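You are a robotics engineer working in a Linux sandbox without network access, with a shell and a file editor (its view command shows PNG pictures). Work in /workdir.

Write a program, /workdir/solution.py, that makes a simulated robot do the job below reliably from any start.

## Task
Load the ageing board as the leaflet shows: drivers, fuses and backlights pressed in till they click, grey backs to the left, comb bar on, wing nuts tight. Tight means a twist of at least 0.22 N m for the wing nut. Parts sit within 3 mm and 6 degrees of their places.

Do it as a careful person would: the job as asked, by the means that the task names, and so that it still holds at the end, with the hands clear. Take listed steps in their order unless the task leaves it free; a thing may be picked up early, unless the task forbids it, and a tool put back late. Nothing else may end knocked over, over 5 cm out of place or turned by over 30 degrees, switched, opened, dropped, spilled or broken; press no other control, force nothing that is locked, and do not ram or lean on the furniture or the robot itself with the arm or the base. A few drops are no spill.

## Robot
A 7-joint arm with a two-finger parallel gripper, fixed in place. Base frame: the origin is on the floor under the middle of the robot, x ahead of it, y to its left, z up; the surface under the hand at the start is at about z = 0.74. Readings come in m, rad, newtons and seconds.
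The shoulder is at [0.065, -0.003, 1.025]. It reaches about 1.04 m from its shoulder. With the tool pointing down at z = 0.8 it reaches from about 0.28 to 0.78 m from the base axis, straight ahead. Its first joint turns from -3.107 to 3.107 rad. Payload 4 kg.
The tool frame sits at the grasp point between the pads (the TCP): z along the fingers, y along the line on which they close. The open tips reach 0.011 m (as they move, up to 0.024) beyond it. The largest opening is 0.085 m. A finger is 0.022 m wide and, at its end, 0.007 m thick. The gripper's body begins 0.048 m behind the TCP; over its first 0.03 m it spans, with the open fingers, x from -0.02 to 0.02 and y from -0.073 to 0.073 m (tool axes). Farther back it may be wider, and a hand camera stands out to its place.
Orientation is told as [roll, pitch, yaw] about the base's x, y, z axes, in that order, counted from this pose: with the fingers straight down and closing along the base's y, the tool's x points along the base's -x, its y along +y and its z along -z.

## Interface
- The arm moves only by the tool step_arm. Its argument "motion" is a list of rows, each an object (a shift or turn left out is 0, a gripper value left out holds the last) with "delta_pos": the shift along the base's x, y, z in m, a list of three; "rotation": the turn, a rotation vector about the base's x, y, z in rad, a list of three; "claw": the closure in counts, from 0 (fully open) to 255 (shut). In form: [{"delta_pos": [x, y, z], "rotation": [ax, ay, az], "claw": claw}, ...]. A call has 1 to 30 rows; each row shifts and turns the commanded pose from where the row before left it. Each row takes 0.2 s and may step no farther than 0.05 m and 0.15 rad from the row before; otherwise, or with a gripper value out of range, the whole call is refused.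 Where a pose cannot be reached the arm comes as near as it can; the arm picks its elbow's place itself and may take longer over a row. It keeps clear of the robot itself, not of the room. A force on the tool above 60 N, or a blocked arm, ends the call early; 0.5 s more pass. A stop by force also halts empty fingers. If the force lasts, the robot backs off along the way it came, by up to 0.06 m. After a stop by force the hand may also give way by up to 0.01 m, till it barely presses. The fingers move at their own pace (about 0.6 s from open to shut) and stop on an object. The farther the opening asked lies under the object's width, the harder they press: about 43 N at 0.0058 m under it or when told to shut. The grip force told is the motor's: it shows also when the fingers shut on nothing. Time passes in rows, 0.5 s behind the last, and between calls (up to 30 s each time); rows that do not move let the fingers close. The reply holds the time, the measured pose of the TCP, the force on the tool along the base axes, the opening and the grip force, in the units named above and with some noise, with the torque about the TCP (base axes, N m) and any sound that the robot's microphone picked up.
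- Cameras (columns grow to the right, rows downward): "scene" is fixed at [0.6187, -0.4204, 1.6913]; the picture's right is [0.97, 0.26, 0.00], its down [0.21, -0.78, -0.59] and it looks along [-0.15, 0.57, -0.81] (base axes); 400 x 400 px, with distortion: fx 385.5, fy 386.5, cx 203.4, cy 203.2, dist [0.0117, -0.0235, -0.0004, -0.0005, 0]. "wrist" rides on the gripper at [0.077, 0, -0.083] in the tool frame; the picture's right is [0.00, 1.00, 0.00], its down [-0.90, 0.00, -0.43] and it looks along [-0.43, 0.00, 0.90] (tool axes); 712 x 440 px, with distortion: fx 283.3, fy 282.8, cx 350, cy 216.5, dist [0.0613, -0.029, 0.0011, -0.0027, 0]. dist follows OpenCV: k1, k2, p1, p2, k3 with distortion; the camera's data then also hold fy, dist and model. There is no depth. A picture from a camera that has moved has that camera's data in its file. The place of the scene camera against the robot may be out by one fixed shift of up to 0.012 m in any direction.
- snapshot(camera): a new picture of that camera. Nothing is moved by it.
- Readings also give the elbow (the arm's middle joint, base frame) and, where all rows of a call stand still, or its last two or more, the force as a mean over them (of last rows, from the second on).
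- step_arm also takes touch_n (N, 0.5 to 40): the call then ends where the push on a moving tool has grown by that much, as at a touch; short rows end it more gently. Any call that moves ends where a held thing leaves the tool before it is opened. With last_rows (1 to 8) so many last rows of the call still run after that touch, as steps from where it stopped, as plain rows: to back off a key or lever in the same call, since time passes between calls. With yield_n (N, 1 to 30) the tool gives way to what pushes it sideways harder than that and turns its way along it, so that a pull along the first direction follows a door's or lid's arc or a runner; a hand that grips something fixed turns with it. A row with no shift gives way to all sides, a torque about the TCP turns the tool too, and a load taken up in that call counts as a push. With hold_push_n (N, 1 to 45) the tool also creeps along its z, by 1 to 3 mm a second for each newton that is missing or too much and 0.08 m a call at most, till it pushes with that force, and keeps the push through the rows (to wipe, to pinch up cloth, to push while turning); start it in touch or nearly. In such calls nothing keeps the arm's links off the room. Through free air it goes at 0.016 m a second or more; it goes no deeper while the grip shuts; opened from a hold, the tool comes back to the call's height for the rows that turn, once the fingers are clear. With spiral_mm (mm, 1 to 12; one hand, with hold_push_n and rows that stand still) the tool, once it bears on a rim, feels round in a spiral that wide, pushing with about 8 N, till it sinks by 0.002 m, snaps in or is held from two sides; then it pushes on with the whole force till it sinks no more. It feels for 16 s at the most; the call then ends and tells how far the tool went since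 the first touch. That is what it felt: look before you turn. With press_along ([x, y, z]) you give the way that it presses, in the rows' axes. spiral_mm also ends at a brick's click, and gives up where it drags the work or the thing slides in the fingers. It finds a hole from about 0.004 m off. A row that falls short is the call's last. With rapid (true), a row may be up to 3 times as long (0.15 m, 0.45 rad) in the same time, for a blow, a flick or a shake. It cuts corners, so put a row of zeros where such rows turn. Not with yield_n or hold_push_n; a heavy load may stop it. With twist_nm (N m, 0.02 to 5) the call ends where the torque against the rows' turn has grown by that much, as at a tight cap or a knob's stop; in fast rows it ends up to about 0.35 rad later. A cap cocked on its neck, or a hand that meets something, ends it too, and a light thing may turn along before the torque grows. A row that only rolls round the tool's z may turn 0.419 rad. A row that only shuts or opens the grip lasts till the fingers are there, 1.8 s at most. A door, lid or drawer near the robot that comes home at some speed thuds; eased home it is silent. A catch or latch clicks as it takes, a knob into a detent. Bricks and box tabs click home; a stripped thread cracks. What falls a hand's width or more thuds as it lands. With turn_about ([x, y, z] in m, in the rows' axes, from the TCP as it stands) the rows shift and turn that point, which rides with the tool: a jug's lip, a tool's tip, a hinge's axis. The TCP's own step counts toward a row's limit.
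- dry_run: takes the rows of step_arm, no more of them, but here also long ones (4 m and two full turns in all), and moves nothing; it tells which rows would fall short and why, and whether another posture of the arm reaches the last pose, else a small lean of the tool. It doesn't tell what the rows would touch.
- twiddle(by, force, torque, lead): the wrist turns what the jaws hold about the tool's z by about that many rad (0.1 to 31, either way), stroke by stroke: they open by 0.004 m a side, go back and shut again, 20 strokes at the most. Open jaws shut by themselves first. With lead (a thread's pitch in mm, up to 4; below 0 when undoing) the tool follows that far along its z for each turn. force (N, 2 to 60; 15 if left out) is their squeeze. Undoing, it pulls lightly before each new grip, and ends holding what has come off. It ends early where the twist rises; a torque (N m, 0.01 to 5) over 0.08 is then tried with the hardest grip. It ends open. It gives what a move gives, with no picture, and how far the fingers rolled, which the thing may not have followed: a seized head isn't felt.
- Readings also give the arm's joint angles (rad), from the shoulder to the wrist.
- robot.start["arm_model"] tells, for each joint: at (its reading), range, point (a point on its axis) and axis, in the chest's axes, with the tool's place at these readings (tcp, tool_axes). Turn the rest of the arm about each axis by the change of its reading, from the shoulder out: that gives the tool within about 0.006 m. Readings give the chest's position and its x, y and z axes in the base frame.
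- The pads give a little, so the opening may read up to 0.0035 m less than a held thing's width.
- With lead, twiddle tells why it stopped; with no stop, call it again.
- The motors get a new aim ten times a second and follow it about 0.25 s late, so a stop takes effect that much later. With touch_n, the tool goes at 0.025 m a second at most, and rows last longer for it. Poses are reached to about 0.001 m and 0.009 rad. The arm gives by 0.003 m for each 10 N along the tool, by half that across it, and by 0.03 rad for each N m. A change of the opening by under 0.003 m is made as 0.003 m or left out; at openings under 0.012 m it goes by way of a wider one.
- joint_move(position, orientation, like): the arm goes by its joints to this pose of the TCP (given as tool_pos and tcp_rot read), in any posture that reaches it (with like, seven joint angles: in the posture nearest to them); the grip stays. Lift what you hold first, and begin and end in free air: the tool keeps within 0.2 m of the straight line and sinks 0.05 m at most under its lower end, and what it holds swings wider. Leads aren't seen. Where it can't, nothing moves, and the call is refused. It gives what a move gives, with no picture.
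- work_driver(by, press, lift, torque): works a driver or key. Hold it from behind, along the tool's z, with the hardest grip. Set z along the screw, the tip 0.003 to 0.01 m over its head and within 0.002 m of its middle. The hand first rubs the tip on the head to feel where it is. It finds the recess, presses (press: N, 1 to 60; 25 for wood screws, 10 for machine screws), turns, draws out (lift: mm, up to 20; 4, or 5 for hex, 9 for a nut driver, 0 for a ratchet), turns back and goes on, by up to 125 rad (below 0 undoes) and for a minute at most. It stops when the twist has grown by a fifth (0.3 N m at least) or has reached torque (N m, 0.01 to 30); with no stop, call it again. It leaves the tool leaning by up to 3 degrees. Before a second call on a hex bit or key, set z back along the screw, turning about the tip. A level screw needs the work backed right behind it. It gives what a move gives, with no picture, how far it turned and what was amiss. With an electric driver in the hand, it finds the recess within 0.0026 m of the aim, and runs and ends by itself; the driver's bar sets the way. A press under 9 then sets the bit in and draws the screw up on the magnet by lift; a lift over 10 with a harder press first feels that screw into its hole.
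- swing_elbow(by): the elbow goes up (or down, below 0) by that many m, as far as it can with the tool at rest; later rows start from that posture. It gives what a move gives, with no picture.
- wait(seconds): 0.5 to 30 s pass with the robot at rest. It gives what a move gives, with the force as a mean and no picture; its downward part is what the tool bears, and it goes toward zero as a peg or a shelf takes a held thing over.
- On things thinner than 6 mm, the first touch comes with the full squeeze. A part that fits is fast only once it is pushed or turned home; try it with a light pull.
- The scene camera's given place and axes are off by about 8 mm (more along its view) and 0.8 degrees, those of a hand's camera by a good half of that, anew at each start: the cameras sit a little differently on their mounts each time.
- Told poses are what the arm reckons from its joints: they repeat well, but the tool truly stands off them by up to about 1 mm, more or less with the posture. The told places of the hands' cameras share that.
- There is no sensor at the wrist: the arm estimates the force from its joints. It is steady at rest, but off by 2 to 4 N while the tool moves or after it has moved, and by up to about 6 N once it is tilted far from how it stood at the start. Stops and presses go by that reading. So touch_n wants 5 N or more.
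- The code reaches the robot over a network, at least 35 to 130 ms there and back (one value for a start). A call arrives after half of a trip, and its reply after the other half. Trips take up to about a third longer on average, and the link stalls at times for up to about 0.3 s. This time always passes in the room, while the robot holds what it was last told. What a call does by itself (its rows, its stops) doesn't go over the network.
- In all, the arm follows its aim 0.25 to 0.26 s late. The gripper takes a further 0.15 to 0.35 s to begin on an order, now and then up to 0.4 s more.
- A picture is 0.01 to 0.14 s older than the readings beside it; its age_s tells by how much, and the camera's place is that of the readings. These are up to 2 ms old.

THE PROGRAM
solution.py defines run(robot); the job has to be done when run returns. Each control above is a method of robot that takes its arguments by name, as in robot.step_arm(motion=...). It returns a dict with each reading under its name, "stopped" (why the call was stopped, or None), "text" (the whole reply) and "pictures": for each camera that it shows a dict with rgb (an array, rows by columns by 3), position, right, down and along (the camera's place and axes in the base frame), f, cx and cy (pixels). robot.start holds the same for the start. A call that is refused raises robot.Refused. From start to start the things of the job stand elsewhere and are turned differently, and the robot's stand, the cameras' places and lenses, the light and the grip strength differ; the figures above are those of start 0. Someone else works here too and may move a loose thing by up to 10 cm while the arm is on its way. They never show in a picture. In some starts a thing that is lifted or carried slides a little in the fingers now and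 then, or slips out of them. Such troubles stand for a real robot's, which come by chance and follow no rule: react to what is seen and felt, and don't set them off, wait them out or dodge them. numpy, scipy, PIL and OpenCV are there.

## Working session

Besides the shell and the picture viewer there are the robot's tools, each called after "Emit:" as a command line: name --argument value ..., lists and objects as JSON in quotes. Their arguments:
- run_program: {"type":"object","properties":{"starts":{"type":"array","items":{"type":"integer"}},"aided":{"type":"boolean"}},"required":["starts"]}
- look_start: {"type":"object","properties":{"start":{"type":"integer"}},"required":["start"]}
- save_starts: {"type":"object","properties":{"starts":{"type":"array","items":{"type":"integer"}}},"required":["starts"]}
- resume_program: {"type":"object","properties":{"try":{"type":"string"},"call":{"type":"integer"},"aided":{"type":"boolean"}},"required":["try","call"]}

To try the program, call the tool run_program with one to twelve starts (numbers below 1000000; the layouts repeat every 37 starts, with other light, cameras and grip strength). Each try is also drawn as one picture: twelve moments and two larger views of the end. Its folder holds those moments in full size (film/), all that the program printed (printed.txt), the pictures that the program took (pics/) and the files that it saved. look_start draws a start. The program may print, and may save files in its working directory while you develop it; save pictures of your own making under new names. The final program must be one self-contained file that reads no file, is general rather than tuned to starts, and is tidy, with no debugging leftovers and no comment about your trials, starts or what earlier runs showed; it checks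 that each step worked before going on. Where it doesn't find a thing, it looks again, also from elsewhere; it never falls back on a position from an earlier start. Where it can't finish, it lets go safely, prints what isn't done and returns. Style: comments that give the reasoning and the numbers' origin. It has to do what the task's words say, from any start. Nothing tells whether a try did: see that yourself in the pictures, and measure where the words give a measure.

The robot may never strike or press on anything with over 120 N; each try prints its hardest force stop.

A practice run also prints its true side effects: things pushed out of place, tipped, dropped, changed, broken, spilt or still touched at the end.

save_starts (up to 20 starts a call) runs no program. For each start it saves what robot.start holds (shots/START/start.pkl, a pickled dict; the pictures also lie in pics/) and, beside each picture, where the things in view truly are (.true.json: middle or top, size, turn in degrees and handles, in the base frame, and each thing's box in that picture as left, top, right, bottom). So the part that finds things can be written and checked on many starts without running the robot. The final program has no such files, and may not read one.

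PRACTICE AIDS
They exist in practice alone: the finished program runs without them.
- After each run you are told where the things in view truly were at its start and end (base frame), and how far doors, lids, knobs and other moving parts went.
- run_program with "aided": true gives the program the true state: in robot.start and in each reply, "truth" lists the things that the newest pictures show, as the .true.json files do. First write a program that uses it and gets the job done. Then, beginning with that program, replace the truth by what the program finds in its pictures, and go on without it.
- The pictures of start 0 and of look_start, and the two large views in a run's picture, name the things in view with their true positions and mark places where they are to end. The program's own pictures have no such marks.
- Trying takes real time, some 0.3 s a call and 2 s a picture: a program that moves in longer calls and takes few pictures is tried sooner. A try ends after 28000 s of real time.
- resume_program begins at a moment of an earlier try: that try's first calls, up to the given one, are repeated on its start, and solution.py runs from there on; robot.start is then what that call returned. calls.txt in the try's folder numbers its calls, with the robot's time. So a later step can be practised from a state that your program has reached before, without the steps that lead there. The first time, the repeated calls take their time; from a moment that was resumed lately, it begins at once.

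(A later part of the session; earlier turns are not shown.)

```bash
cd /workdir && cat src/80_job.py
```

```text
# ---------------------------------------------------------------- the job

class Job:
    CLEAR = 0.016       # a held part's foot is this far over its socket or stud for the last picture

    def __init__(self, robot):
        self.arm, self.bench = Arm(robot), Bench()
        self.mover = Mover(self.arm, self.bench)
        self.eyes = Eyes(self.mover)
        self.undone = ["the whole job"]
        # The part in the hand, its grasp and its pose in the tool frame; where it and the tool were at first.
        self.part = self.grasp = self.held = self.origin = self.first_tool = None

    # Taking and leaving parts.

    def pick(self, part, grasp, least):
        """Takes the part if a last picture bears out at least the given share of its outline."""
        arm, kind = self.arm, part.kind
        for _ in range(2):
            hover = backed(part.pose @ grasp.hand, HOVER)
            # The bar's place along its length shows only at an end, so the camera goes over one.
            aside = hover.shifted(level(hover.x) * 0.075).raised(0.02)
            if kind is BAR and self.mover.possible(aside, hand_boxes(grasp.opening), self.bench.obstacles()):
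                hover = aside
            self.mover.go(hover, grasp.opening)
            pose, share = self.eyes.refit(self.eyes.shoot(), part)
            if share < least:
                raise Trouble(f"the {kind.name} is not where it was")
            moved, part.pose = np.linalg.norm(pose(kind.middle) - part.middle), pose
            if moved < 3 * MM:
                break
        tool = part.pose @ grasp.hand
        if span(backed(tool, HOVER).p - arm.aim.p) > 0.01:
            self.mover.go(backed(tool, HOVER))
        arm.move(backed(tool, HOVER - 0.01))
        # For a thin part that lies flat every tenth of a mm counts, so the tips go down till they touch.
        gap = hand_boxes(grasp.opening)[FINGERS].at(tool).corners()[..., 2].min() - self.bench.under(part.middle)[2]
        further = gap + 2 * MM if gap < 3 * MM and grasp.depth < 6 * MM else 0
        if arm.lower(tool.p[2] - further, 7 if further else 12, rising(tool)) > further + 2.5 * MM:
            raise Trouble(f"something keeps the fingers off the {kind.name}")
        arm.grip(0)
        # Closing centres the part between the pads and squares it to them.
        held = arm.pose.inv() @ part.pose
        centre = held(grasp.hand([0, 0, tip_reach(grasp.width)]))
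        held = held.turned(turn_onto(held.R @ grasp.axis, EY), centre).shifted(-EY * centre[1])
        self.part, self.grasp, self.held, self.origin, self.first_tool = part, grasp, held, part.pose, arm.pose
        part.doubt(part.pose)
        self.check_grip()
        self.mover.rise()
        self.check_grip()

    def check_grip(self):
        if abs(self.arm.width - self.grasp.width) > min(2.5 * MM, self.grasp.width / 2):
            raise Trouble(f"the {self.part.kind.name} is not in the fingers as it should be")

    def carry(self, pose):
        """Brings the held part to the pose."""
        self.mover.go(pose @ self.held.inv(), load=self.part.kind.boxes.at(self.held).grown(2 * MM))
        self.check_grip()

    def let_go(self, pose):
        """Opens the fingers and lifts them off the part, which is now at the pose."""
        self.arm.ease_off()
        self.arm.grip(self.grasp.opening)
        self.part.pose, self.part = pose, None
        self.mover.rise()

    def sink(self, tool, slack):
        """Lowers the held part till it rests. Where it catches more than `slack` over the tool's pose,
        on a holder's rim, a stud's top or the shoulder under its thread, it feels round for the hole."""
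        above = np.inf
        while True:
            before, above = above, self.arm.lower(tool.p[2] - 7 * MM, 7) - 7 * MM
            self.check_grip()
            if above < slack or above > before - 2 * MM:
                return above < slack
            self.arm.press(10, spiral_mm=3)

    def check_hold(self, pressed=False):
        """Takes a picture, and reads from it how the part now sits in the hand."""
        view, before = self.eyes.shoot(), self.held
        self.held = self.eyes.in_hand(view, self.part.kind, before, self.first_tool, pressed)
        for flip in self.part.kind.flips[1:]:
            if np.linalg.norm(turn_between(self.held.R, before.R @ flip.R)) < 1:
                self.origin = self.origin @ flip
                raise Trouble(f"the {self.part.kind.name} is the other way round")
        return view

    def set_down(self, pose):
        """Puts the held part down at the pose, by feel. A holder's mouth can be 25 mm above that.
        A part that has sunk into a holder is placed by it; any other has to be looked at again."""
        part = self.part
        self.carry(pose.raised(0.04))
        self.check_hold()
        tool = pose @ self.held.inv()
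        self.arm.move(tool.raised(0.032))
        sunk = self.sink(tool, 4 * MM)
        self.let_go(pose)
        part.measured = False
        if not (sunk and any(np.allclose(pose.p, holder.p) for holder in self.bench.empty_holders(part))):
            part.doubt(pose)

    def shove(self, part, tool, shift):
        """Pushes a part with the shut finger tips. They feel for the top that it lies on, to stay just over it."""
        arm = self.arm
        part.pushed_at.append(part.middle)
        self.mover.lower_tips(tool, 1.5 * MM)
        arm.ease_off()
        part.doubt(part.pose.shifted(shift * [1, 1, 0]))
        if arm.rows(arm.path([arm.aim.shifted(shift)], 5 * MM), touch_n=15):
            arm.aim = arm.pose
        arm.move(arm.aim.shifted(-3 * MM * unit(shift)))
        self.mover.rise()

    def recover(self, part):
        """Frees the hand after a trouble. A part that it still holds goes back where it came from."""
        arm, bench = self.arm, self.bench
        arm.ease_off()
        if self.part:
            arm.grip(0)
            now = arm.pose @ self.held
            lifted = np.linalg.norm(now.p - self.origin.p) > 5 * MM
            if lifted and arm.width > 1.5 * MM:
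                self.grasp = self.grasp._replace(width=arm.width, opening=max(self.grasp.opening, arm.width + 6 * MM))
                return self.set_down(self.origin)
            part.doubt(part.kind.resting(now.R, bench.under(now(part.kind.middle))) if lifted else self.origin)
            self.part = None
            arm.grip(max(self.grasp.opening, arm.width + 6 * MM))
        elif part.pose:
            part.doubt(part.pose)
        self.mover.rise()

    # Fitting parts.

    def line_up(self, slot, home, pressed):
        """Holds the part just over its slot, by a picture of both. Returns the tool's pose for the
        part's being home."""
        self.carry(home.raised(slot.depth + self.CLEAR))
        view = self.check_hold(pressed)
        board = self.eyes.board_near(view, slot, slot.kind.boxes.at(self.arm.pose @ self.held))
        tool = board @ self.bench.board.inv() @ home @ self.held.inv()
        self.arm.move(tool.raised(slot.depth + self.CLEAR / 2))
        return tool

    def enter(self, tool, slot):
        """Lowers the part into its socket or onto its stud; if it lands on the rim, it feels round.
        Returns whether it got past the rim."""
        arm, rim = self.arm, tool.p[2] + slot.depth - 0.8 * MM
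        arm.lower(max(tool.p[2], rim - 9 * MM), 8)
        self.check_grip()
        if arm.pose.p[2] > rim:
            arm.press(12, spiral_mm=3)
        return arm.pose.p[2] < rim

    def plug(self, tool, slot):
        """Pushes harder step by step till the part clicks. Before the last steps it feels round, in case
        the part stands on the rim after all. Returns whether the part is in its socket, clicked or not."""
        self.enter(tool, slot)
        for force in (20, 28, 35, None, 25, 35):
            self.check_grip()
            if force:
                self.arm.push(force)
            else:
                self.arm.ease_off()
                self.arm.press(12, spiral_mm=3)
            if self.clicked():
                return True
            off = self.arm.pose.p - tool.p
            if span(off) > 4 * MM or off[2] < -4 * MM:      # beside the socket, or the part turns in the grip
                return False
        return off[2] < slot.depth - 0.8 * MM

    def clicked(self):
        return "snap" in self.arm.sounds or "click" in self.arm.sounds

    def push_home(self, part):
        """Above 36 N a part slides in the grip, so a stiffer one is pushed with the shut finger tips.
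        They go on pushing only while they stay on its top."""
        arm, top = self.arm, part.pose @ flat_pose(UP * part.kind.corners[:, 2].max())
        self.mover.touch(top, 8 * MM, part)
        for force in (20, 30, 38, 45, 51):      # a fit takes up to 45 N, and the reading may be 6 N too high
            arm.push(force)
            off = arm.pose.p - top.p - UP * tip_reach(0)
            if self.clicked() or span(off) > 4 * MM or off[2] < -1.5 * MM:
                break
        arm.ease_off()
        self.mover.rise()

    def slide_on(self, tool, slot):
        """A tube or the bar goes down the studs till it rests."""
        if not self.sink(tool, 12 * MM):     # the part may have slid in the grip by 6 mm, and the bar catch 5 mm up
            return False
        if slot.kind is BAR:
            # One end may still sit on a stud's shoulder, 3 mm high; a wiggle under a light push frees it.
            wiggle = [self.arm.aim.nudged([*mm(1.5 * np.sin(t), 1.5 * np.sin(1.5 * t), 0), 0, 0, 0.012 * np.sin(2.5 * t)])
                      for t in np.linspace(0, 4 * np.pi, 29)[1:]]
            self.arm.press(5, self.arm.path(wiggle))
            self.arm.press(10)
        return True

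    def start_thread(self, tool, slot):
        """Gives the nut its first turn as it is held, with a light push, as far as the wrist goes."""
        if not self.enter(tool, slot):
            return False
        self.arm.press(6, self.arm.roll_rows(min(-2.6 - self.arm.joints[6], 0), 0.14))
        return True

    def run_down(self, nut, home):
        """Screws the nut down in half turns till it is tight. The pads take its 16 mm hub, with the
        wings between them so that it cannot slip; opened to 48 mm they pass round the wings."""
        arm, hub, wide = self.arm, 16 * MM, 48 * MM
        last = bearing(home.p) - 60 * DEG       # the hand's yaw at the end of each stroke
        height, stroke = nut.pose.p[2] - home.p[2], (bearing(nut.pose.x) - last - 0.1) % np.pi + 0.1
        for count in range(24):     # about 12 are needed
            height -= PITCH * stroke / (2 * np.pi)
            tool = Pose(home.p + UP * (max(height, 0) + 3.5 * MM + tip_reach(hub)), hand_axes(heading(last + stroke)))
            if count:
                arm.roll(np.pi, 0.4)
            else:
                self.mover.go(tool.raised(0.025), wide)
            arm.move(tool, step=0.015)
            arm.grip(0)
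            try:
                if abs(arm.width - hub) > 3 * MM:
                    raise Trouble("the wing nut is not on its stud")
                while (left := wrap(stance(arm.aim)[0] - last - 1) + 1) > 0.05:
                    if arm.roll(-left, twist_nm=0.3) and self.tighten():
                        return
            finally:
                arm.grip(wide)
            stroke = wrap(stance(arm.aim)[0] - last) + np.pi
        raise Trouble("the wing nut does not get tight")

    def tighten(self):
        """Turns on in small steps and reads the twist at rest after each. A reading is off by up to
        0.15 N m, so the mean of three has to reach twice the 0.22 N m that count as tight."""
        arm, twists = self.arm, []
        for _ in range(25):
            arm.rows(arm.roll_rows(-0.04, 0.05) + [arm.STILL] * 2)
            twists.append(arm.reply["wrist_torque"][2])
            if sum(twists[-3:]) / 3 > 2 * 0.22:
                return True
            if len(twists) >= 5 and sum(twists[-3:]) / 3 < 0.2:     # the stop was only noise
                break
        return False

    def insert(self, slot, home):
        """Gets the held part into its socket or onto its stud, and lets go of it."""
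        arm = self.arm
        method = {TUBE: self.slide_on, BAR: self.slide_on, NUT: self.start_thread}.get(slot.kind, self.plug)
        for tries in range(3):
            tool = self.line_up(slot, home, tries > 0)
            if method(tool, slot):
                now = arm.pose @ self.held
                return self.let_go(Pose([*home.p[:2], now.p[2]], now.R) if slot.kind is NUT else home)
            arm.ease_off()
            arm.move(arm.aim.raised(tool.p[2] + slot.depth + self.CLEAR - arm.aim.p[2]), step=0.01)
        raise Trouble(f"the {slot.name} does not go in")

    def is_down(self, part, home):
        """Whether a part in its slot needs no more pushing. A shoulder or a backlight can hold an
        end of the bar up by 3 to 5 mm, which a touch beside each stud shows."""
        if part.kind is not BAR:
            return self.clicked() or not part.kind.clicks
        heights = []
        for x in STUDS:
            heights.append(self.mover.touch(home @ flat_pose(mm(0.8 * x, 0, 14)), 8 * MM, part))
            self.mover.rise()
        return np.abs(heights).max() < 1.6 * MM

    def secure(self, part, slot, home):
        """Sees to it that a part in its slot is tight or all the way down, and is still there with the hand off it."""
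        if part.kind is NUT:
            self.run_down(part, home)
            return self.mover.rise()
        if part.kind.clicks and not self.clicked():
            self.push_home(part)
        if not self.is_down(part, home):
            raise Trouble(f"the {slot.name} is not all the way down")
        if not self.eyes.confirm(part):
            raise Trouble(f"the {slot.name} has not stayed in its place")

    def advance(self, part, slot, chance, stir):
        """Takes the part one step on its way to the slot. Returns whether it is there now."""
        home = self.bench.board @ slot.pose
        off = part.middle - home(part.kind.middle)
        inside = span(off) < 3 * MM and part.pose.tilt < 6 * DEG and off[2] < (slot.depth if part.kind is NUT else 3 * MM)
        if not (inside and self.is_down(part, home)):
            planner = Planner(self.mover, part, home)
            push = planner.topple() or stir and planner.shove()
            step = None if push else planner.plan(chance)
            if step is None and (push := push or planner.shove()):
                self.shove(part, *push)
                return False
            if step is None:
                raise Trouble(f"the {slot.name} cannot be gripped where it lies")
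            grasp, goal = step
            self.arm.sounds = ""
            self.pick(part, grasp, 0.35 if chance else 0.58)       # after a trouble its pose is fresh
            if not np.allclose(goal.p, home.p):
                self.set_down(goal)
                return False
            self.insert(slot, goal)
        self.secure(part, slot, home)
        return True

    def load(self, slot):
        """Brings a part of the right kind and colour to the slot, starting afresh after each trouble.
        Returns whether that worked."""
        spare = [p for p in self.bench.parts if (p.kind, p.colour, p.fitted) == (slot.kind, slot.colour, False)]
        if not spare:
            raise Trouble(f"there is no part for the {slot.name}")
        part, troubles, upset = min(spare, key=lambda p: (p.given_up, p.pose is None)), 0, False
        self.arm.sounds = ""
        for _ in range(30):
            try:
                stir = upset and troubles == 5      # a part that gives much trouble is shifted first
                if upset:
                    self.recover(part)
                upset = False
                if troubles > 7 or part.pose is None and not self.eyes.find(part):
                    break
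                if self.advance(part, slot, 0.5 * troubles, stir):
                    part.fitted = True
                    self.undone.remove(slot.name)
                    return True
            except Trouble as trouble:
                print(f"At the {slot.name}: {trouble}.")
                troubles, upset = troubles + 1, True
        if upset:
            self.recover(part)
        part.given_up += 1
        return False

    def work(self):
        self.eyes.survey()
        slots = leaflet_steps(self.bench.zone_colours)
        self.undone = [slot.name for slot in slots]
        for part in self.bench.parts:
            if part.pose is None:
                self.eyes.find(part)
        for kind, waiting in itertools.groupby(slots, key=lambda slot: slot.kind):
            # A part that has fallen in among its like may come free only when they are gone.
            for _ in range(2):
                waiting = [slot for slot in waiting if not self.load(slot)]
            if waiting:
                raise Trouble(f"the {waiting[0].name} could not be fitted")

    def finish(self):
        """Puts back whatever is still held, and takes the hand up out of the way."""
        if self.part:
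            self.recover(self.part)
        self.arm.move(self.arm.aim.raised(max(0, self.bench.table + 0.25 - self.arm.aim.p[2])))


def run(robot):
    job = Job(robot)
    for step in (job.work, job.finish):
        try:
            step()
        except Trouble as trouble:
            print(f"Stopped: {trouble}.")
    print("Not done: " + ", ".join(job.undone) if job.undone else "The board is loaded.")
```

```bash
cd /workdir && cat src/50_bench.py
```

```text
# ---------------------------------------------------------------- what is where

# Colours after balancing a picture so that the table top shows as TABLE_COLOUR.
TABLE_COLOUR, BROWN, PRINT_GREEN = np.array([[46, 100, 88], [128, 104, 82], [50, 118, 72]], float)
PAINTS = {"white": (1, 1, 1), "green": (0.48, 1, 0.48), "orange": (1, 0.6, 0.16),
          "purple": (0.62, 0.36, 1), "blue": (0.25, 0.45, 1)}


def colour_scores(rgb):
    """How near each colour is in hue to each of PAINTS, as cosines."""
    rgb = np.asarray(rgb) / (np.linalg.norm(rgb, axis=-1, keepdims=True) + 1e-6)
    return rgb @ np.array([unit(paint) for paint in PAINTS.values()]).T


def lamp_colour(rgb):
    return COLOURS[colour_scores(rgb)[:3].argmax()]


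def colour_at(views, points, screens=Boxes.around()):
    """The median colour of some points over the views that show them; black if none does."""
    seen = []
    for view in views:
        px = view.pixels(points)
        shown = view.sees(px) & ~blocked(view.pose.p, points, (view.hand + screens).planes())
        seen.extend(view.sample(px[None], view.rgb)[0][shown])
    return np.median(seen, axis=0) if seen else np.zeros(3)


def disc(diameter):
    return cv2.getStructuringElement(cv2.MORPH_ELLIPSE, (int(diameter) | 1,) * 2)


def grid(frame, half_x, half_y, cell):
    """A table of points on the frame's level plane."""
    x, y = np.meshgrid(np.arange(-half_x, half_x, cell), np.arange(-half_y, half_y, cell))
    return frame(np.dstack([x, y, 0 * x]))


def coverage(views, points, test):
    """For each point the share of the views showing it in which its colour passes the test."""
    passed, shown = np.zeros((2, *points.shape[:2]), np.float32)
    for view in views:
        clear = view.filled.copy()
        view.paint(clear, view.hand.corners(), 0)
        px = view.pixels(points)
        clear = view.sample(px, clear, cv2.INTER_NEAREST)
        passed += clear * test(*view.sample(px, view.rgb).transpose(2, 0, 1))
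        shown += clear
    return passed / np.maximum(shown, 1)


def find_patch(cover, points, inside, outside, yaws):
    """Slides and turns a stencil over the map, for the most cover inside and the least outside.

    inside and outside are lists of solids seen from above. Returns the stencil's pose and the
    mean cover inside less that outside.
    """
    step, best = points[0, 1] - points[0, 0], (-1.0, None)
    cell, size = np.linalg.norm(step), np.abs(np.vstack(outside)).max() * 1.42
    x, y = np.meshgrid(*[np.arange(-int(size / cell), int(size / cell) + 1) * cell] * 2)
    spots = np.column_stack([x.ravel(), y.ravel(), 0 * x.ravel()])
    for yaw in yaws:
        inner, outer = (Boxes.around(*solids).grown(UP).at(flat_pose((0, 0, 0), yaw - bearing(step))).holds(spots)
                        for solids in (inside, outside))
        outer &= ~inner
        stencil = (inner / inner.sum() - outer / outer.sum()).reshape(x.shape).astype(np.float32)
        _, score, _, (col, row) = cv2.minMaxLoc(cv2.filter2D(cover, -1, stencil, borderType=cv2.BORDER_CONSTANT))
        if score > best[0]:
            best = score, flat_pose(points[row, col], yaw)
    return best[1], best[0]


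def with_rim(solid):
    """A solid's corners pushed 20 mm outwards."""
    return solid + np.sign(solid) * 20 * MM


def groups(points, radius):
    """Splits points into groups that are no wider than twice the radius, the fullest first."""
    while len(points):
        near = span(points[:, None] - points) < radius
        taken = span(points - points[near[near.sum(1).argmax()]].mean(0)) < radius + 2 * MM
        yield points[taken]
        points = points[~taken]


class Bench:
    """The places of the fixtures and the parts, and the specks: small cells in which something
    lies that has not been recognised yet."""

    CELL = 2 * MM
    STRANGE = 26        # grey levels; a bare top's grain and mottling stay under this

    def __init__(self):
        self.table = 0.74       # the task's figure, until the board has been measured
        self.board = self.plate = self.rack = self.leaflet = None
        self.parts, self.zone_colours = [], ()
        self.specks, self.speck_colours = np.zeros((0, 3)), np.zeros(0, int)
        self.rim = None         # the hull of the table top

    # Finding the fixtures.

    def find_board(self, views):
        """The print is greener than the table and has less blue in it."""
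        points = grid(flat_pose([*views[0].pose.p[:2], self.table + BOARD_HEIGHT * MM]), 0.8, 0.8, 5 * MM)
        cover = coverage(views, points, lambda r, g, b: (g > 1.2 * r) & (b < 0.76 * g))
        guess, score = find_patch(cover, points, [PRINT], [with_rim(PRINT)], np.arange(0, 180, 3) * DEG)
        if score < 0.35:
            return False
        fits = [fit_pose(views, BOARD.model, guess @ side, (10, 10, 4), (0.3, 0.3, 3), (8, 6, 4, 3, 2))
                for side in EITHER_WAY]
        self.board, share = max(fits, key=lambda f: f[1])
        return share > 0.4

    def find_rim(self, views):
        """The table top is the largest teal patch."""
        points = grid(flat_pose([*self.board.p[:2], self.table], bearing(self.board.x)), 0.8, 0.5, 4 * MM)
        teal = coverage(views, points, lambda r, g, b: (g > 1.3 * r) & (b > 0.7 * g) & (g > 30)) > 0.7
        _, patches = cv2.connectedComponents(cv2.morphologyEx(teal.astype(np.uint8), cv2.MORPH_OPEN, disc(5)))
        self.rim = ConvexHull(points[patches == np.bincount(patches[patches > 0]).argmax(), :2])
        return points

    def find_surroundings(self, views):
        """The table's edge, the two brown plates and the leaflet, which stand about square to the board."""
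        points = self.find_rim(views)
        inland = self.inland(points) > 0.01
        yaws = bearing(self.board.x) + np.arange(-24, 25, 3) * DEG
        brown = inland * coverage(views, points, lambda r, g, b: (r > 1.08 * g) & (g > 1.05 * b))
        purple = coverage(views, points + 15 * MM * UP, lambda r, g, b: (b > 1.5 * g) & (r > 1.2 * g))
        plates = []
        for _ in range(2):
            pose, score = find_patch(brown, points, [PLATE_TOP], [with_rim(PLATE_TOP)], yaws)
            if score < 0.3:
                return False
            near = span(points - pose.p) < 0.16
            brown[near] = 0
            plates.append((purple[near].sum(), pose))
        (_, self.rack), (_, self.plate) = sorted(plates, key=lambda p: p[0])       # the fuses are on the plate
        pale = inland * coverage(views, points, lambda r, g, b: (r > 0.8 * g) & (b > 0.8 * g))
        self.leaflet, score = find_patch(pale, points, [box((-211, 211), (0, 60), (0, 1))],
                                         [box((-241, 241), (-30, 30), (0, 1))], yaws)
        return score > 0.3 and self.fit_surroundings(views, (16, 12, 8, 5, 3))

    def fit_surroundings(self, views, reaches):
        shares = []
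        for name, model, z in (("plate", PLATE.model, PLATE_HEIGHT), ("rack", RACK.model, PLATE_HEIGHT),
                               ("leaflet", LEAFLET, 0)):
            guess = getattr(self, name)
            pose, share = fit_pose(views, model, guess.raised(self.table + z * MM - guess.p[2]),
                                   (15, 15, 0.5), (0.05, 0.05, 4), reaches, spacing=6)
            setattr(self, name, pose)
            shares.append(share)
        return min(shares) > 0.1

    def calibrate(self, views, height_error):
        """Fits the board's pose together with the true seat of the camera on the hand, which is
        some 5 mm and half a degree from the told one. Returns that correction."""
        def place(x, k):
            # Moving the camera comes to the same as moving the board the other way.
            return views[k].pose @ (views[k].told @ Pose().nudged(x[:6])).inv() @ self.board.nudged(x[6:])

        sigma = [*mm(6, 6, 6), 0.01, 0.01, 0.01, *mm(10, 10, height_error), 0.002, 0.002, 0.03]
        x, share = fit(views, BOARD.model, place, sigma, (12, 10, 8, 6, 4, 3, 2, 2), spacing=6)
        if share < 0.5:
            raise Trouble("the board does not look the same from all sides")
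        self.board, mount = self.board.nudged(x[6:]), Pose().nudged(x[:6])
        self.table = self.board.p[2] - BOARD_HEIGHT * MM
        for view in views:
            view.pose = view.told @ mount
        return mount

    def take_stock(self, views):
        """Reads the zones' colours, and lists the parts. Those in holders are placed by their holders."""
        stripes = [colour_scores(colour_at(views, self.board(mm(*[(x + d, -9.1, 0) for d in (-20, 0, 20)]))))
                   for x in ZONES]
        order = max(itertools.permutations(range(3)), key=lambda o: sum(s[k] for s, k in zip(stripes, o)))
        self.zone_colours = [COLOURS[k] for k in order]
        self.parts = [Part(FUSE, "purple", self.plate @ pose) for pose in FUSE_SEATS]
        self.parts += [Part(TUBE, "white", self.plate @ pose) for pose in TUBE_SEATS]
        cards = [Part(CARD, None, self.rack @ pose) for pose in CARD_SEATS]
        screens = Boxes.join(CARD.boxes.at(card.pose) for card in cards)
        for card in cards:
            # The front is more colourful than the grey back, or, if it is white, half as bright again.
            faces = [colour_at(views, card.pose(mm(*[(x, y, 70) for x in (-8, 0, 8)])), screens) for y in (-2, 2)]
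            front = np.argmax([face.max() + np.ptp(face) for face in faces])
            card.colour, card.pose = lamp_colour(faces[front]), card.pose @ EITHER_WAY[front]
        self.parts += cards + [Part(BAR, "blue")] + [Part(DRIVER, colour) for colour in COLOURS[::-1]]
        self.parts += [Part(NUT, "white") for _ in STUDS]

    # The room that things take up.

    def inland(self, points):
        """How far inside the table's edge each point lies."""
        return -(points[..., :2] @ self.rim.equations[:, :2].T + self.rim.equations[:, 2]).max(-1)

    def tops(self):
        """The boxes that parts can lie on."""
        return Boxes.join([PLATE.base.at(self.plate), RACK.base.at(self.rack), BOARD.base.at(self.board)])

    def height_under(self, points):
        """The height of the table, plate or board under each point."""
        heights, tops = np.full(len(points), self.table), self.tops()
        for k, pose in enumerate((self.plate, self.rack, self.board)):
            heights[tops[[k]].grown(UP).holds(points)] = pose.p[2]
        return heights

    def under(self, point):
        return np.append(point[:2], self.height_under(point[None]))

    def laid_flat(self, kind, pose):
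        """The pose with the part flat on the top under it, if it is within 6 degrees and 4 mm of that."""
        face = np.rint(pose.R[2] * 0.503)       # the part's axis that is within 6 degrees of upright
        if face.any() and (face[2] < 1 or not kind.clicks):
            flat = kind.resting(turn(turn_onto(pose.R @ face, UP)) @ pose.R, self.under(pose(kind.middle)))
            if np.linalg.norm(flat(kind.middle) - pose(kind.middle)) < 4 * MM:
                return flat
        return None

    def placed(self, but=None):
        """The boxes of the parts whose places are known, but for one."""
        return Boxes.join(p.kind.boxes.at(p.pose) for p in self.parts if p.pose and p is not but)

    def known(self, but=None):
        """The boxes of everything recognised that stands on the tops, but for one part."""
        return Boxes.join([BOARD.fittings.at(self.board), PLATE.fittings.at(self.plate), RACK.fittings.at(self.rack),
                           LEAFLET_BOXES.at(self.leaflet), self.placed(but)])

    def layer(self, height):
        """A box over the whole table, so many mm high."""
        return Boxes.around(box((-2000, 2000), (-2000, 2000), (-50, height))).at(flat_pose(UP * self.table))

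    def obstacles(self, but=None, margin=1.5 * MM):
        """What the hand must keep out of. A speck counts as 16 mm high, like a lying nut."""
        if self.leaflet is None:
            return self.layer(280)      # until the leaflet is found, it may be anywhere
        low = self.specks[self.specks[:, 2] < self.table + 0.01]        # those on the board are mostly glare
        specks = Boxes(low + 8 * MM * UP, np.tile(np.eye(3), (len(low), 1, 1)), np.tile(mm(1, 1, 8), (len(low), 1)))
        return (self.layer(0) + self.tops()).grown(0.3 * MM) + (self.known(but) + specks).grown(margin)

    # Finding loose things.

    def strangeness(self, view, px, covers):
        """For a table of pixels: how far the view's colour there is from that of the bare top in any
        light (NaN where `covers` are in the way), that colour, and whether the top is the board's print."""
        top = np.zeros_like(view.filled)
        view.paint(top, [np.insert(self.rim.points[self.rim.vertices], 2, self.table, axis=1)], 1)
        view.paint(top, self.tops().corners()[:2], 2, rim=4)
        view.paint(top, self.tops().corners()[2:], 0)
        view.paint(top, [self.board(PRINT)], 3)
        view.paint(top, (covers + view.hand).corners(), 0)
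        top = view.sample(px, top * view.filled, cv2.INTER_NEAREST)
        rgb = view.sample(px, view.rgb)
        off = [np.linalg.norm(rgb - np.clip(rgb @ bare / (bare @ bare), 0, 1.35)[..., None] * bare, axis=2)
               for bare in (TABLE_COLOUR, BROWN, PRINT_GREEN)]       # shadows darken without limit
        # An edge of a brown plate shows a mixture of the two colours.
        return np.choose(top, [np.nan, *off, np.abs(rgb @ unit(np.cross(TABLE_COLOUR, BROWN)))]), rgb, top == 3

    def evidence(self, view, part):
        """A picture of the evidence for the part: 1 where its colour shows and no known thing accounts for
        that, -1 where a bare top shows, and in between where the part could be behind something."""
        image, px = np.full(view.shape, -1, np.float32), np.dstack(np.indices(view.shape)[::-1])
        view.paint(image, self.known().corners(), -0.3, rim=-0.3)
        for colour in sorted(part.colours, key="white".__ne__):
            covers = [p.kind.boxes.at(p.pose) for p in self.parts if p.pose and colour in p.colours]
            covers += [Boxes.around(s).at(self.board) for s, c in zip(STRIPES, self.zone_colours) if c == colour]
            covers += [BOARD.fittings[len(SOCKETS):].at(self.board)] * (colour == "white")
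            off, rgb, _ = self.strangeness(view, px, Boxes.join(covers + [LEAFLET_BOXES.at(self.leaflet)]))
            image[np.isnan(off) & (image < 0)] = 0
            # Glare turns a colour towards white, so each colour but white is given a lead.
            scores = colour_scores(rgb) + 0.03 * (np.array(list(PAINTS)) == colour) * (colour != "white")
            image[(off > self.STRANGE) & (scores.argmax(-1) == list(PAINTS).index(colour))] = 1
        return cv2.GaussianBlur(image, (0, 0), 1)

    def support(self, views, images, part, pose):
        """The mean evidence on the part's body in this pose, over what the views would show of it.
        It is -1 for a pose that is sunk into a top or into another part, or hangs in the air."""
        kind, known, corners = part.kind, self.known(but=part).near(pose.p, 0.2), pose(part.kind.corners)
        clearance, boxes = (corners[:, 2] - self.table).min(), kind.boxes.at(pose)
        if (clearance < -3.5 * MM or self.tops().grown(-3.5 * MM).holds(corners).any()
                or boxes.grown(-4 * MM).meets(self.placed(but=part).grown(-4 * MM))
                or clearance > 3 * MM and not boxes.grown(3 * MM).meets(known + self.tops())):
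            return -1.0
        points, total, count = pose(kind.skin), 0.0, 1.0
        for view, image in zip(views, images):
            px = view.pixels(points)
            weights = kind.showing(kind.normals @ pose.R.T, unit(view.pose.p - pose.p)) * view.sees(px)
            weights *= ~blocked(view.pose.p, points, (view.hand + known).planes())
            total, count = total + weights @ view.sample(px[None], image)[0], count + weights.sum()
        return total / count

    def glimpses(self, views, images, part, point):
        """Groups of spots in the room round the point that show the part's colour in all the views."""
        spots = (grid(flat_pose([*point[:2], self.table]), 0.12, 0.12, 3 * MM).reshape(-1, 1, 3)
                 + np.arange(0, 0.12, 3 * MM)[:, None] * UP)
        odds = np.mean([view.sample(view.pixels(spots), image) for view, image in zip(views, images)], axis=0)
        odds *= (odds > 0.5) & (self.inland(spots) > 0) & (spots[..., 2] >= self.height_under(spots[:, 0])[:, None])
        if np.count_nonzero(odds) < 4:
            return []
        spots = np.random.default_rng(0).choice(spots.reshape(-1, 3), 1000, p=(odds ** 6).ravel() / (odds ** 6).sum())
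        return [group for group in groups(spots, part.kind.radius + 3 * MM) if len(group) > 10]

    @staticmethod
    def tumbled(views, images, kind, spots):
        """Poses at any tilt, best first, in which the part's body covers the most evidence in all views.
        Each starts with some point of it on one of the spots, and climbs from there by random steps."""
        def covered(p, R):
            points, normals = p[:, None] + (kind.skin - kind.middle) @ R.swapaxes(1, 2), kind.normals @ R.swapaxes(1, 2)
            return sum((kind.showing(normals, unit(view.pose.p - spots[0]))
                        * view.sample(view.pixels(points), image)).sum(1) for view, image in zip(views, images))

        chance = np.random.default_rng(0)
        R = Rotation.from_quat(chance.normal(size=(160, 4))).as_matrix()
        p = chance.choice(spots, len(R)) - np.einsum("nij,nj->ni", R, chance.choice(kind.skin, len(R)) - kind.middle)
        score = covered(p, R)
        for scale in np.geomspace(1, 0.05, 200):
            step = scale * chance.normal(size=(len(p), 6)) * chance.random((len(p), 1))
            q, S = p + 0.4 * kind.radius * step[:, :3], Rotation.from_rotvec(step[:, 3:]).as_matrix() @ R
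            new = covered(q, S)
            gain = new > score
            p[gain], R[gain], score[gain] = q[gain], S[gain], new[gain]
        return [pose_with(R[k], kind.middle, p[k]) for k in np.argsort(-score)]

    def map_specks(self, views, frame, half_x, half_y):
        """Renews the specks in a rectangle. Glare wanders from view to view and things do not,
        so a cell holds something only if it looks strange in over two thirds of the views of it."""
        points = grid(frame, half_x, half_y, self.CELL)
        points[..., 2] = self.height_under(points.reshape(-1, 3)).reshape(points.shape[:2])
        covers = self.known() + Boxes.around(*STRIPES).at(self.board)
        off, rgb, on_print = map(np.array, zip(*(self.strangeness(view, view.pixels(points + 7 * MM * UP), covers)
                                                 for view in views)))
        off[on_print != (points[..., 2] > self.table + 15 * MM)] = np.nan
        count = (~np.isnan(off)).sum(0)
        seen = (count >= 2) & (self.inland(points) > 0)
        pick = np.argsort(off, axis=0)[(count // 3,) + tuple(np.indices(count.shape))]       # NaN sorts last
        off = np.where(seen, np.take_along_axis(off, pick[None], 0)[0], 0).astype(np.float32)
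        # What glare is left is wider than any part.
        strange = cv2.morphologyEx(off, cv2.MORPH_TOPHAT, disc(48 * MM / self.CELL)) > self.STRANGE
        rows, cols = (2 * k for k in np.nonzero(strange[::2, ::2]))
        cells = np.rint((frame.inv()(self.specks)[:, :2] + [half_x, half_y]) / self.CELL).astype(int)
        within = ((cells >= 0) & (cells < seen.shape[::-1])).all(1)
        self.keep_specks(~(within & seen[cells[:, 1] * within, cells[:, 0] * within]))
        self.specks = np.vstack([self.specks, points[rows, cols]])
        self.speck_colours = np.append(self.speck_colours, colour_scores(rgb[pick[rows, cols], rows, cols]).argmax(1))

    def keep_specks(self, which):
        self.specks, self.speck_colours = self.specks[which], self.speck_colours[which]

    def enter(self, part, pose):
        """Notes where a part is. The specks on it and in a 7 mm fringe of blur are explained by it."""
        part.pose, part.measured = pose, True
        self.keep_specks(~part.kind.boxes.at(pose).grown(7 * MM).holds(self.specks + 7 * MM * UP))

    def heaps(self, part):
        """Groups of specks that have the part's colour and are no wider than it, the fullest first."""
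        specks = self.specks[np.isin(self.speck_colours, [list(PAINTS).index(c) for c in part.colours])]
        return [heap for heap in groups(specks, part.kind.radius + 3 * MM) if len(heap) >= 3]

    def empty_holders(self, part):
        """The poses in which the part could stand in a holder."""
        poses = {FUSE: [self.plate @ pose for pose in FUSE_SEATS],
                 CARD: [self.rack @ pose @ side for pose in CARD_SEATS for side in EITHER_WAY]}
        others = self.placed(but=part).grown(2 * MM)
        return [pose for pose in poses.get(part.kind, ())
                if not any(part.kind.boxes.at(pose.raised(height)).meets(others) for height in (0, 0.012, 0.024))]

    def free_spots(self, part, goal):
        """Seven places on the bare table with room round them, near the part's way to the goal and where
        the arm moves most freely, 0.58 m from its base."""
        points = grid(flat_pose(UP * self.table), 0.8, 0.8, 0.02).reshape(-1, 3)
        points = points[(np.abs(span(points) - 0.58) < 0.2) & (self.inland(points) > part.kind.radius + 0.05)]
        room = np.minimum((self.known(part) + self.tops()).distance(points),
                          span(points[:, None] - self.specks).min(1, initial=1)) - part.kind.radius
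        worth = (np.minimum(room, 0.06) - 0.15 * np.abs(span(points) - 0.58)
                 - 0.04 * (span(points - part.middle) + span(points - goal)))
        spots = []
        for k in np.argsort(-worth):
            if room[k] > 0.012 and len(spots) < 7 and all(span(points[k] - spot) > 0.09 for spot in spots):
                spots.append(points[k])
        return spots
```

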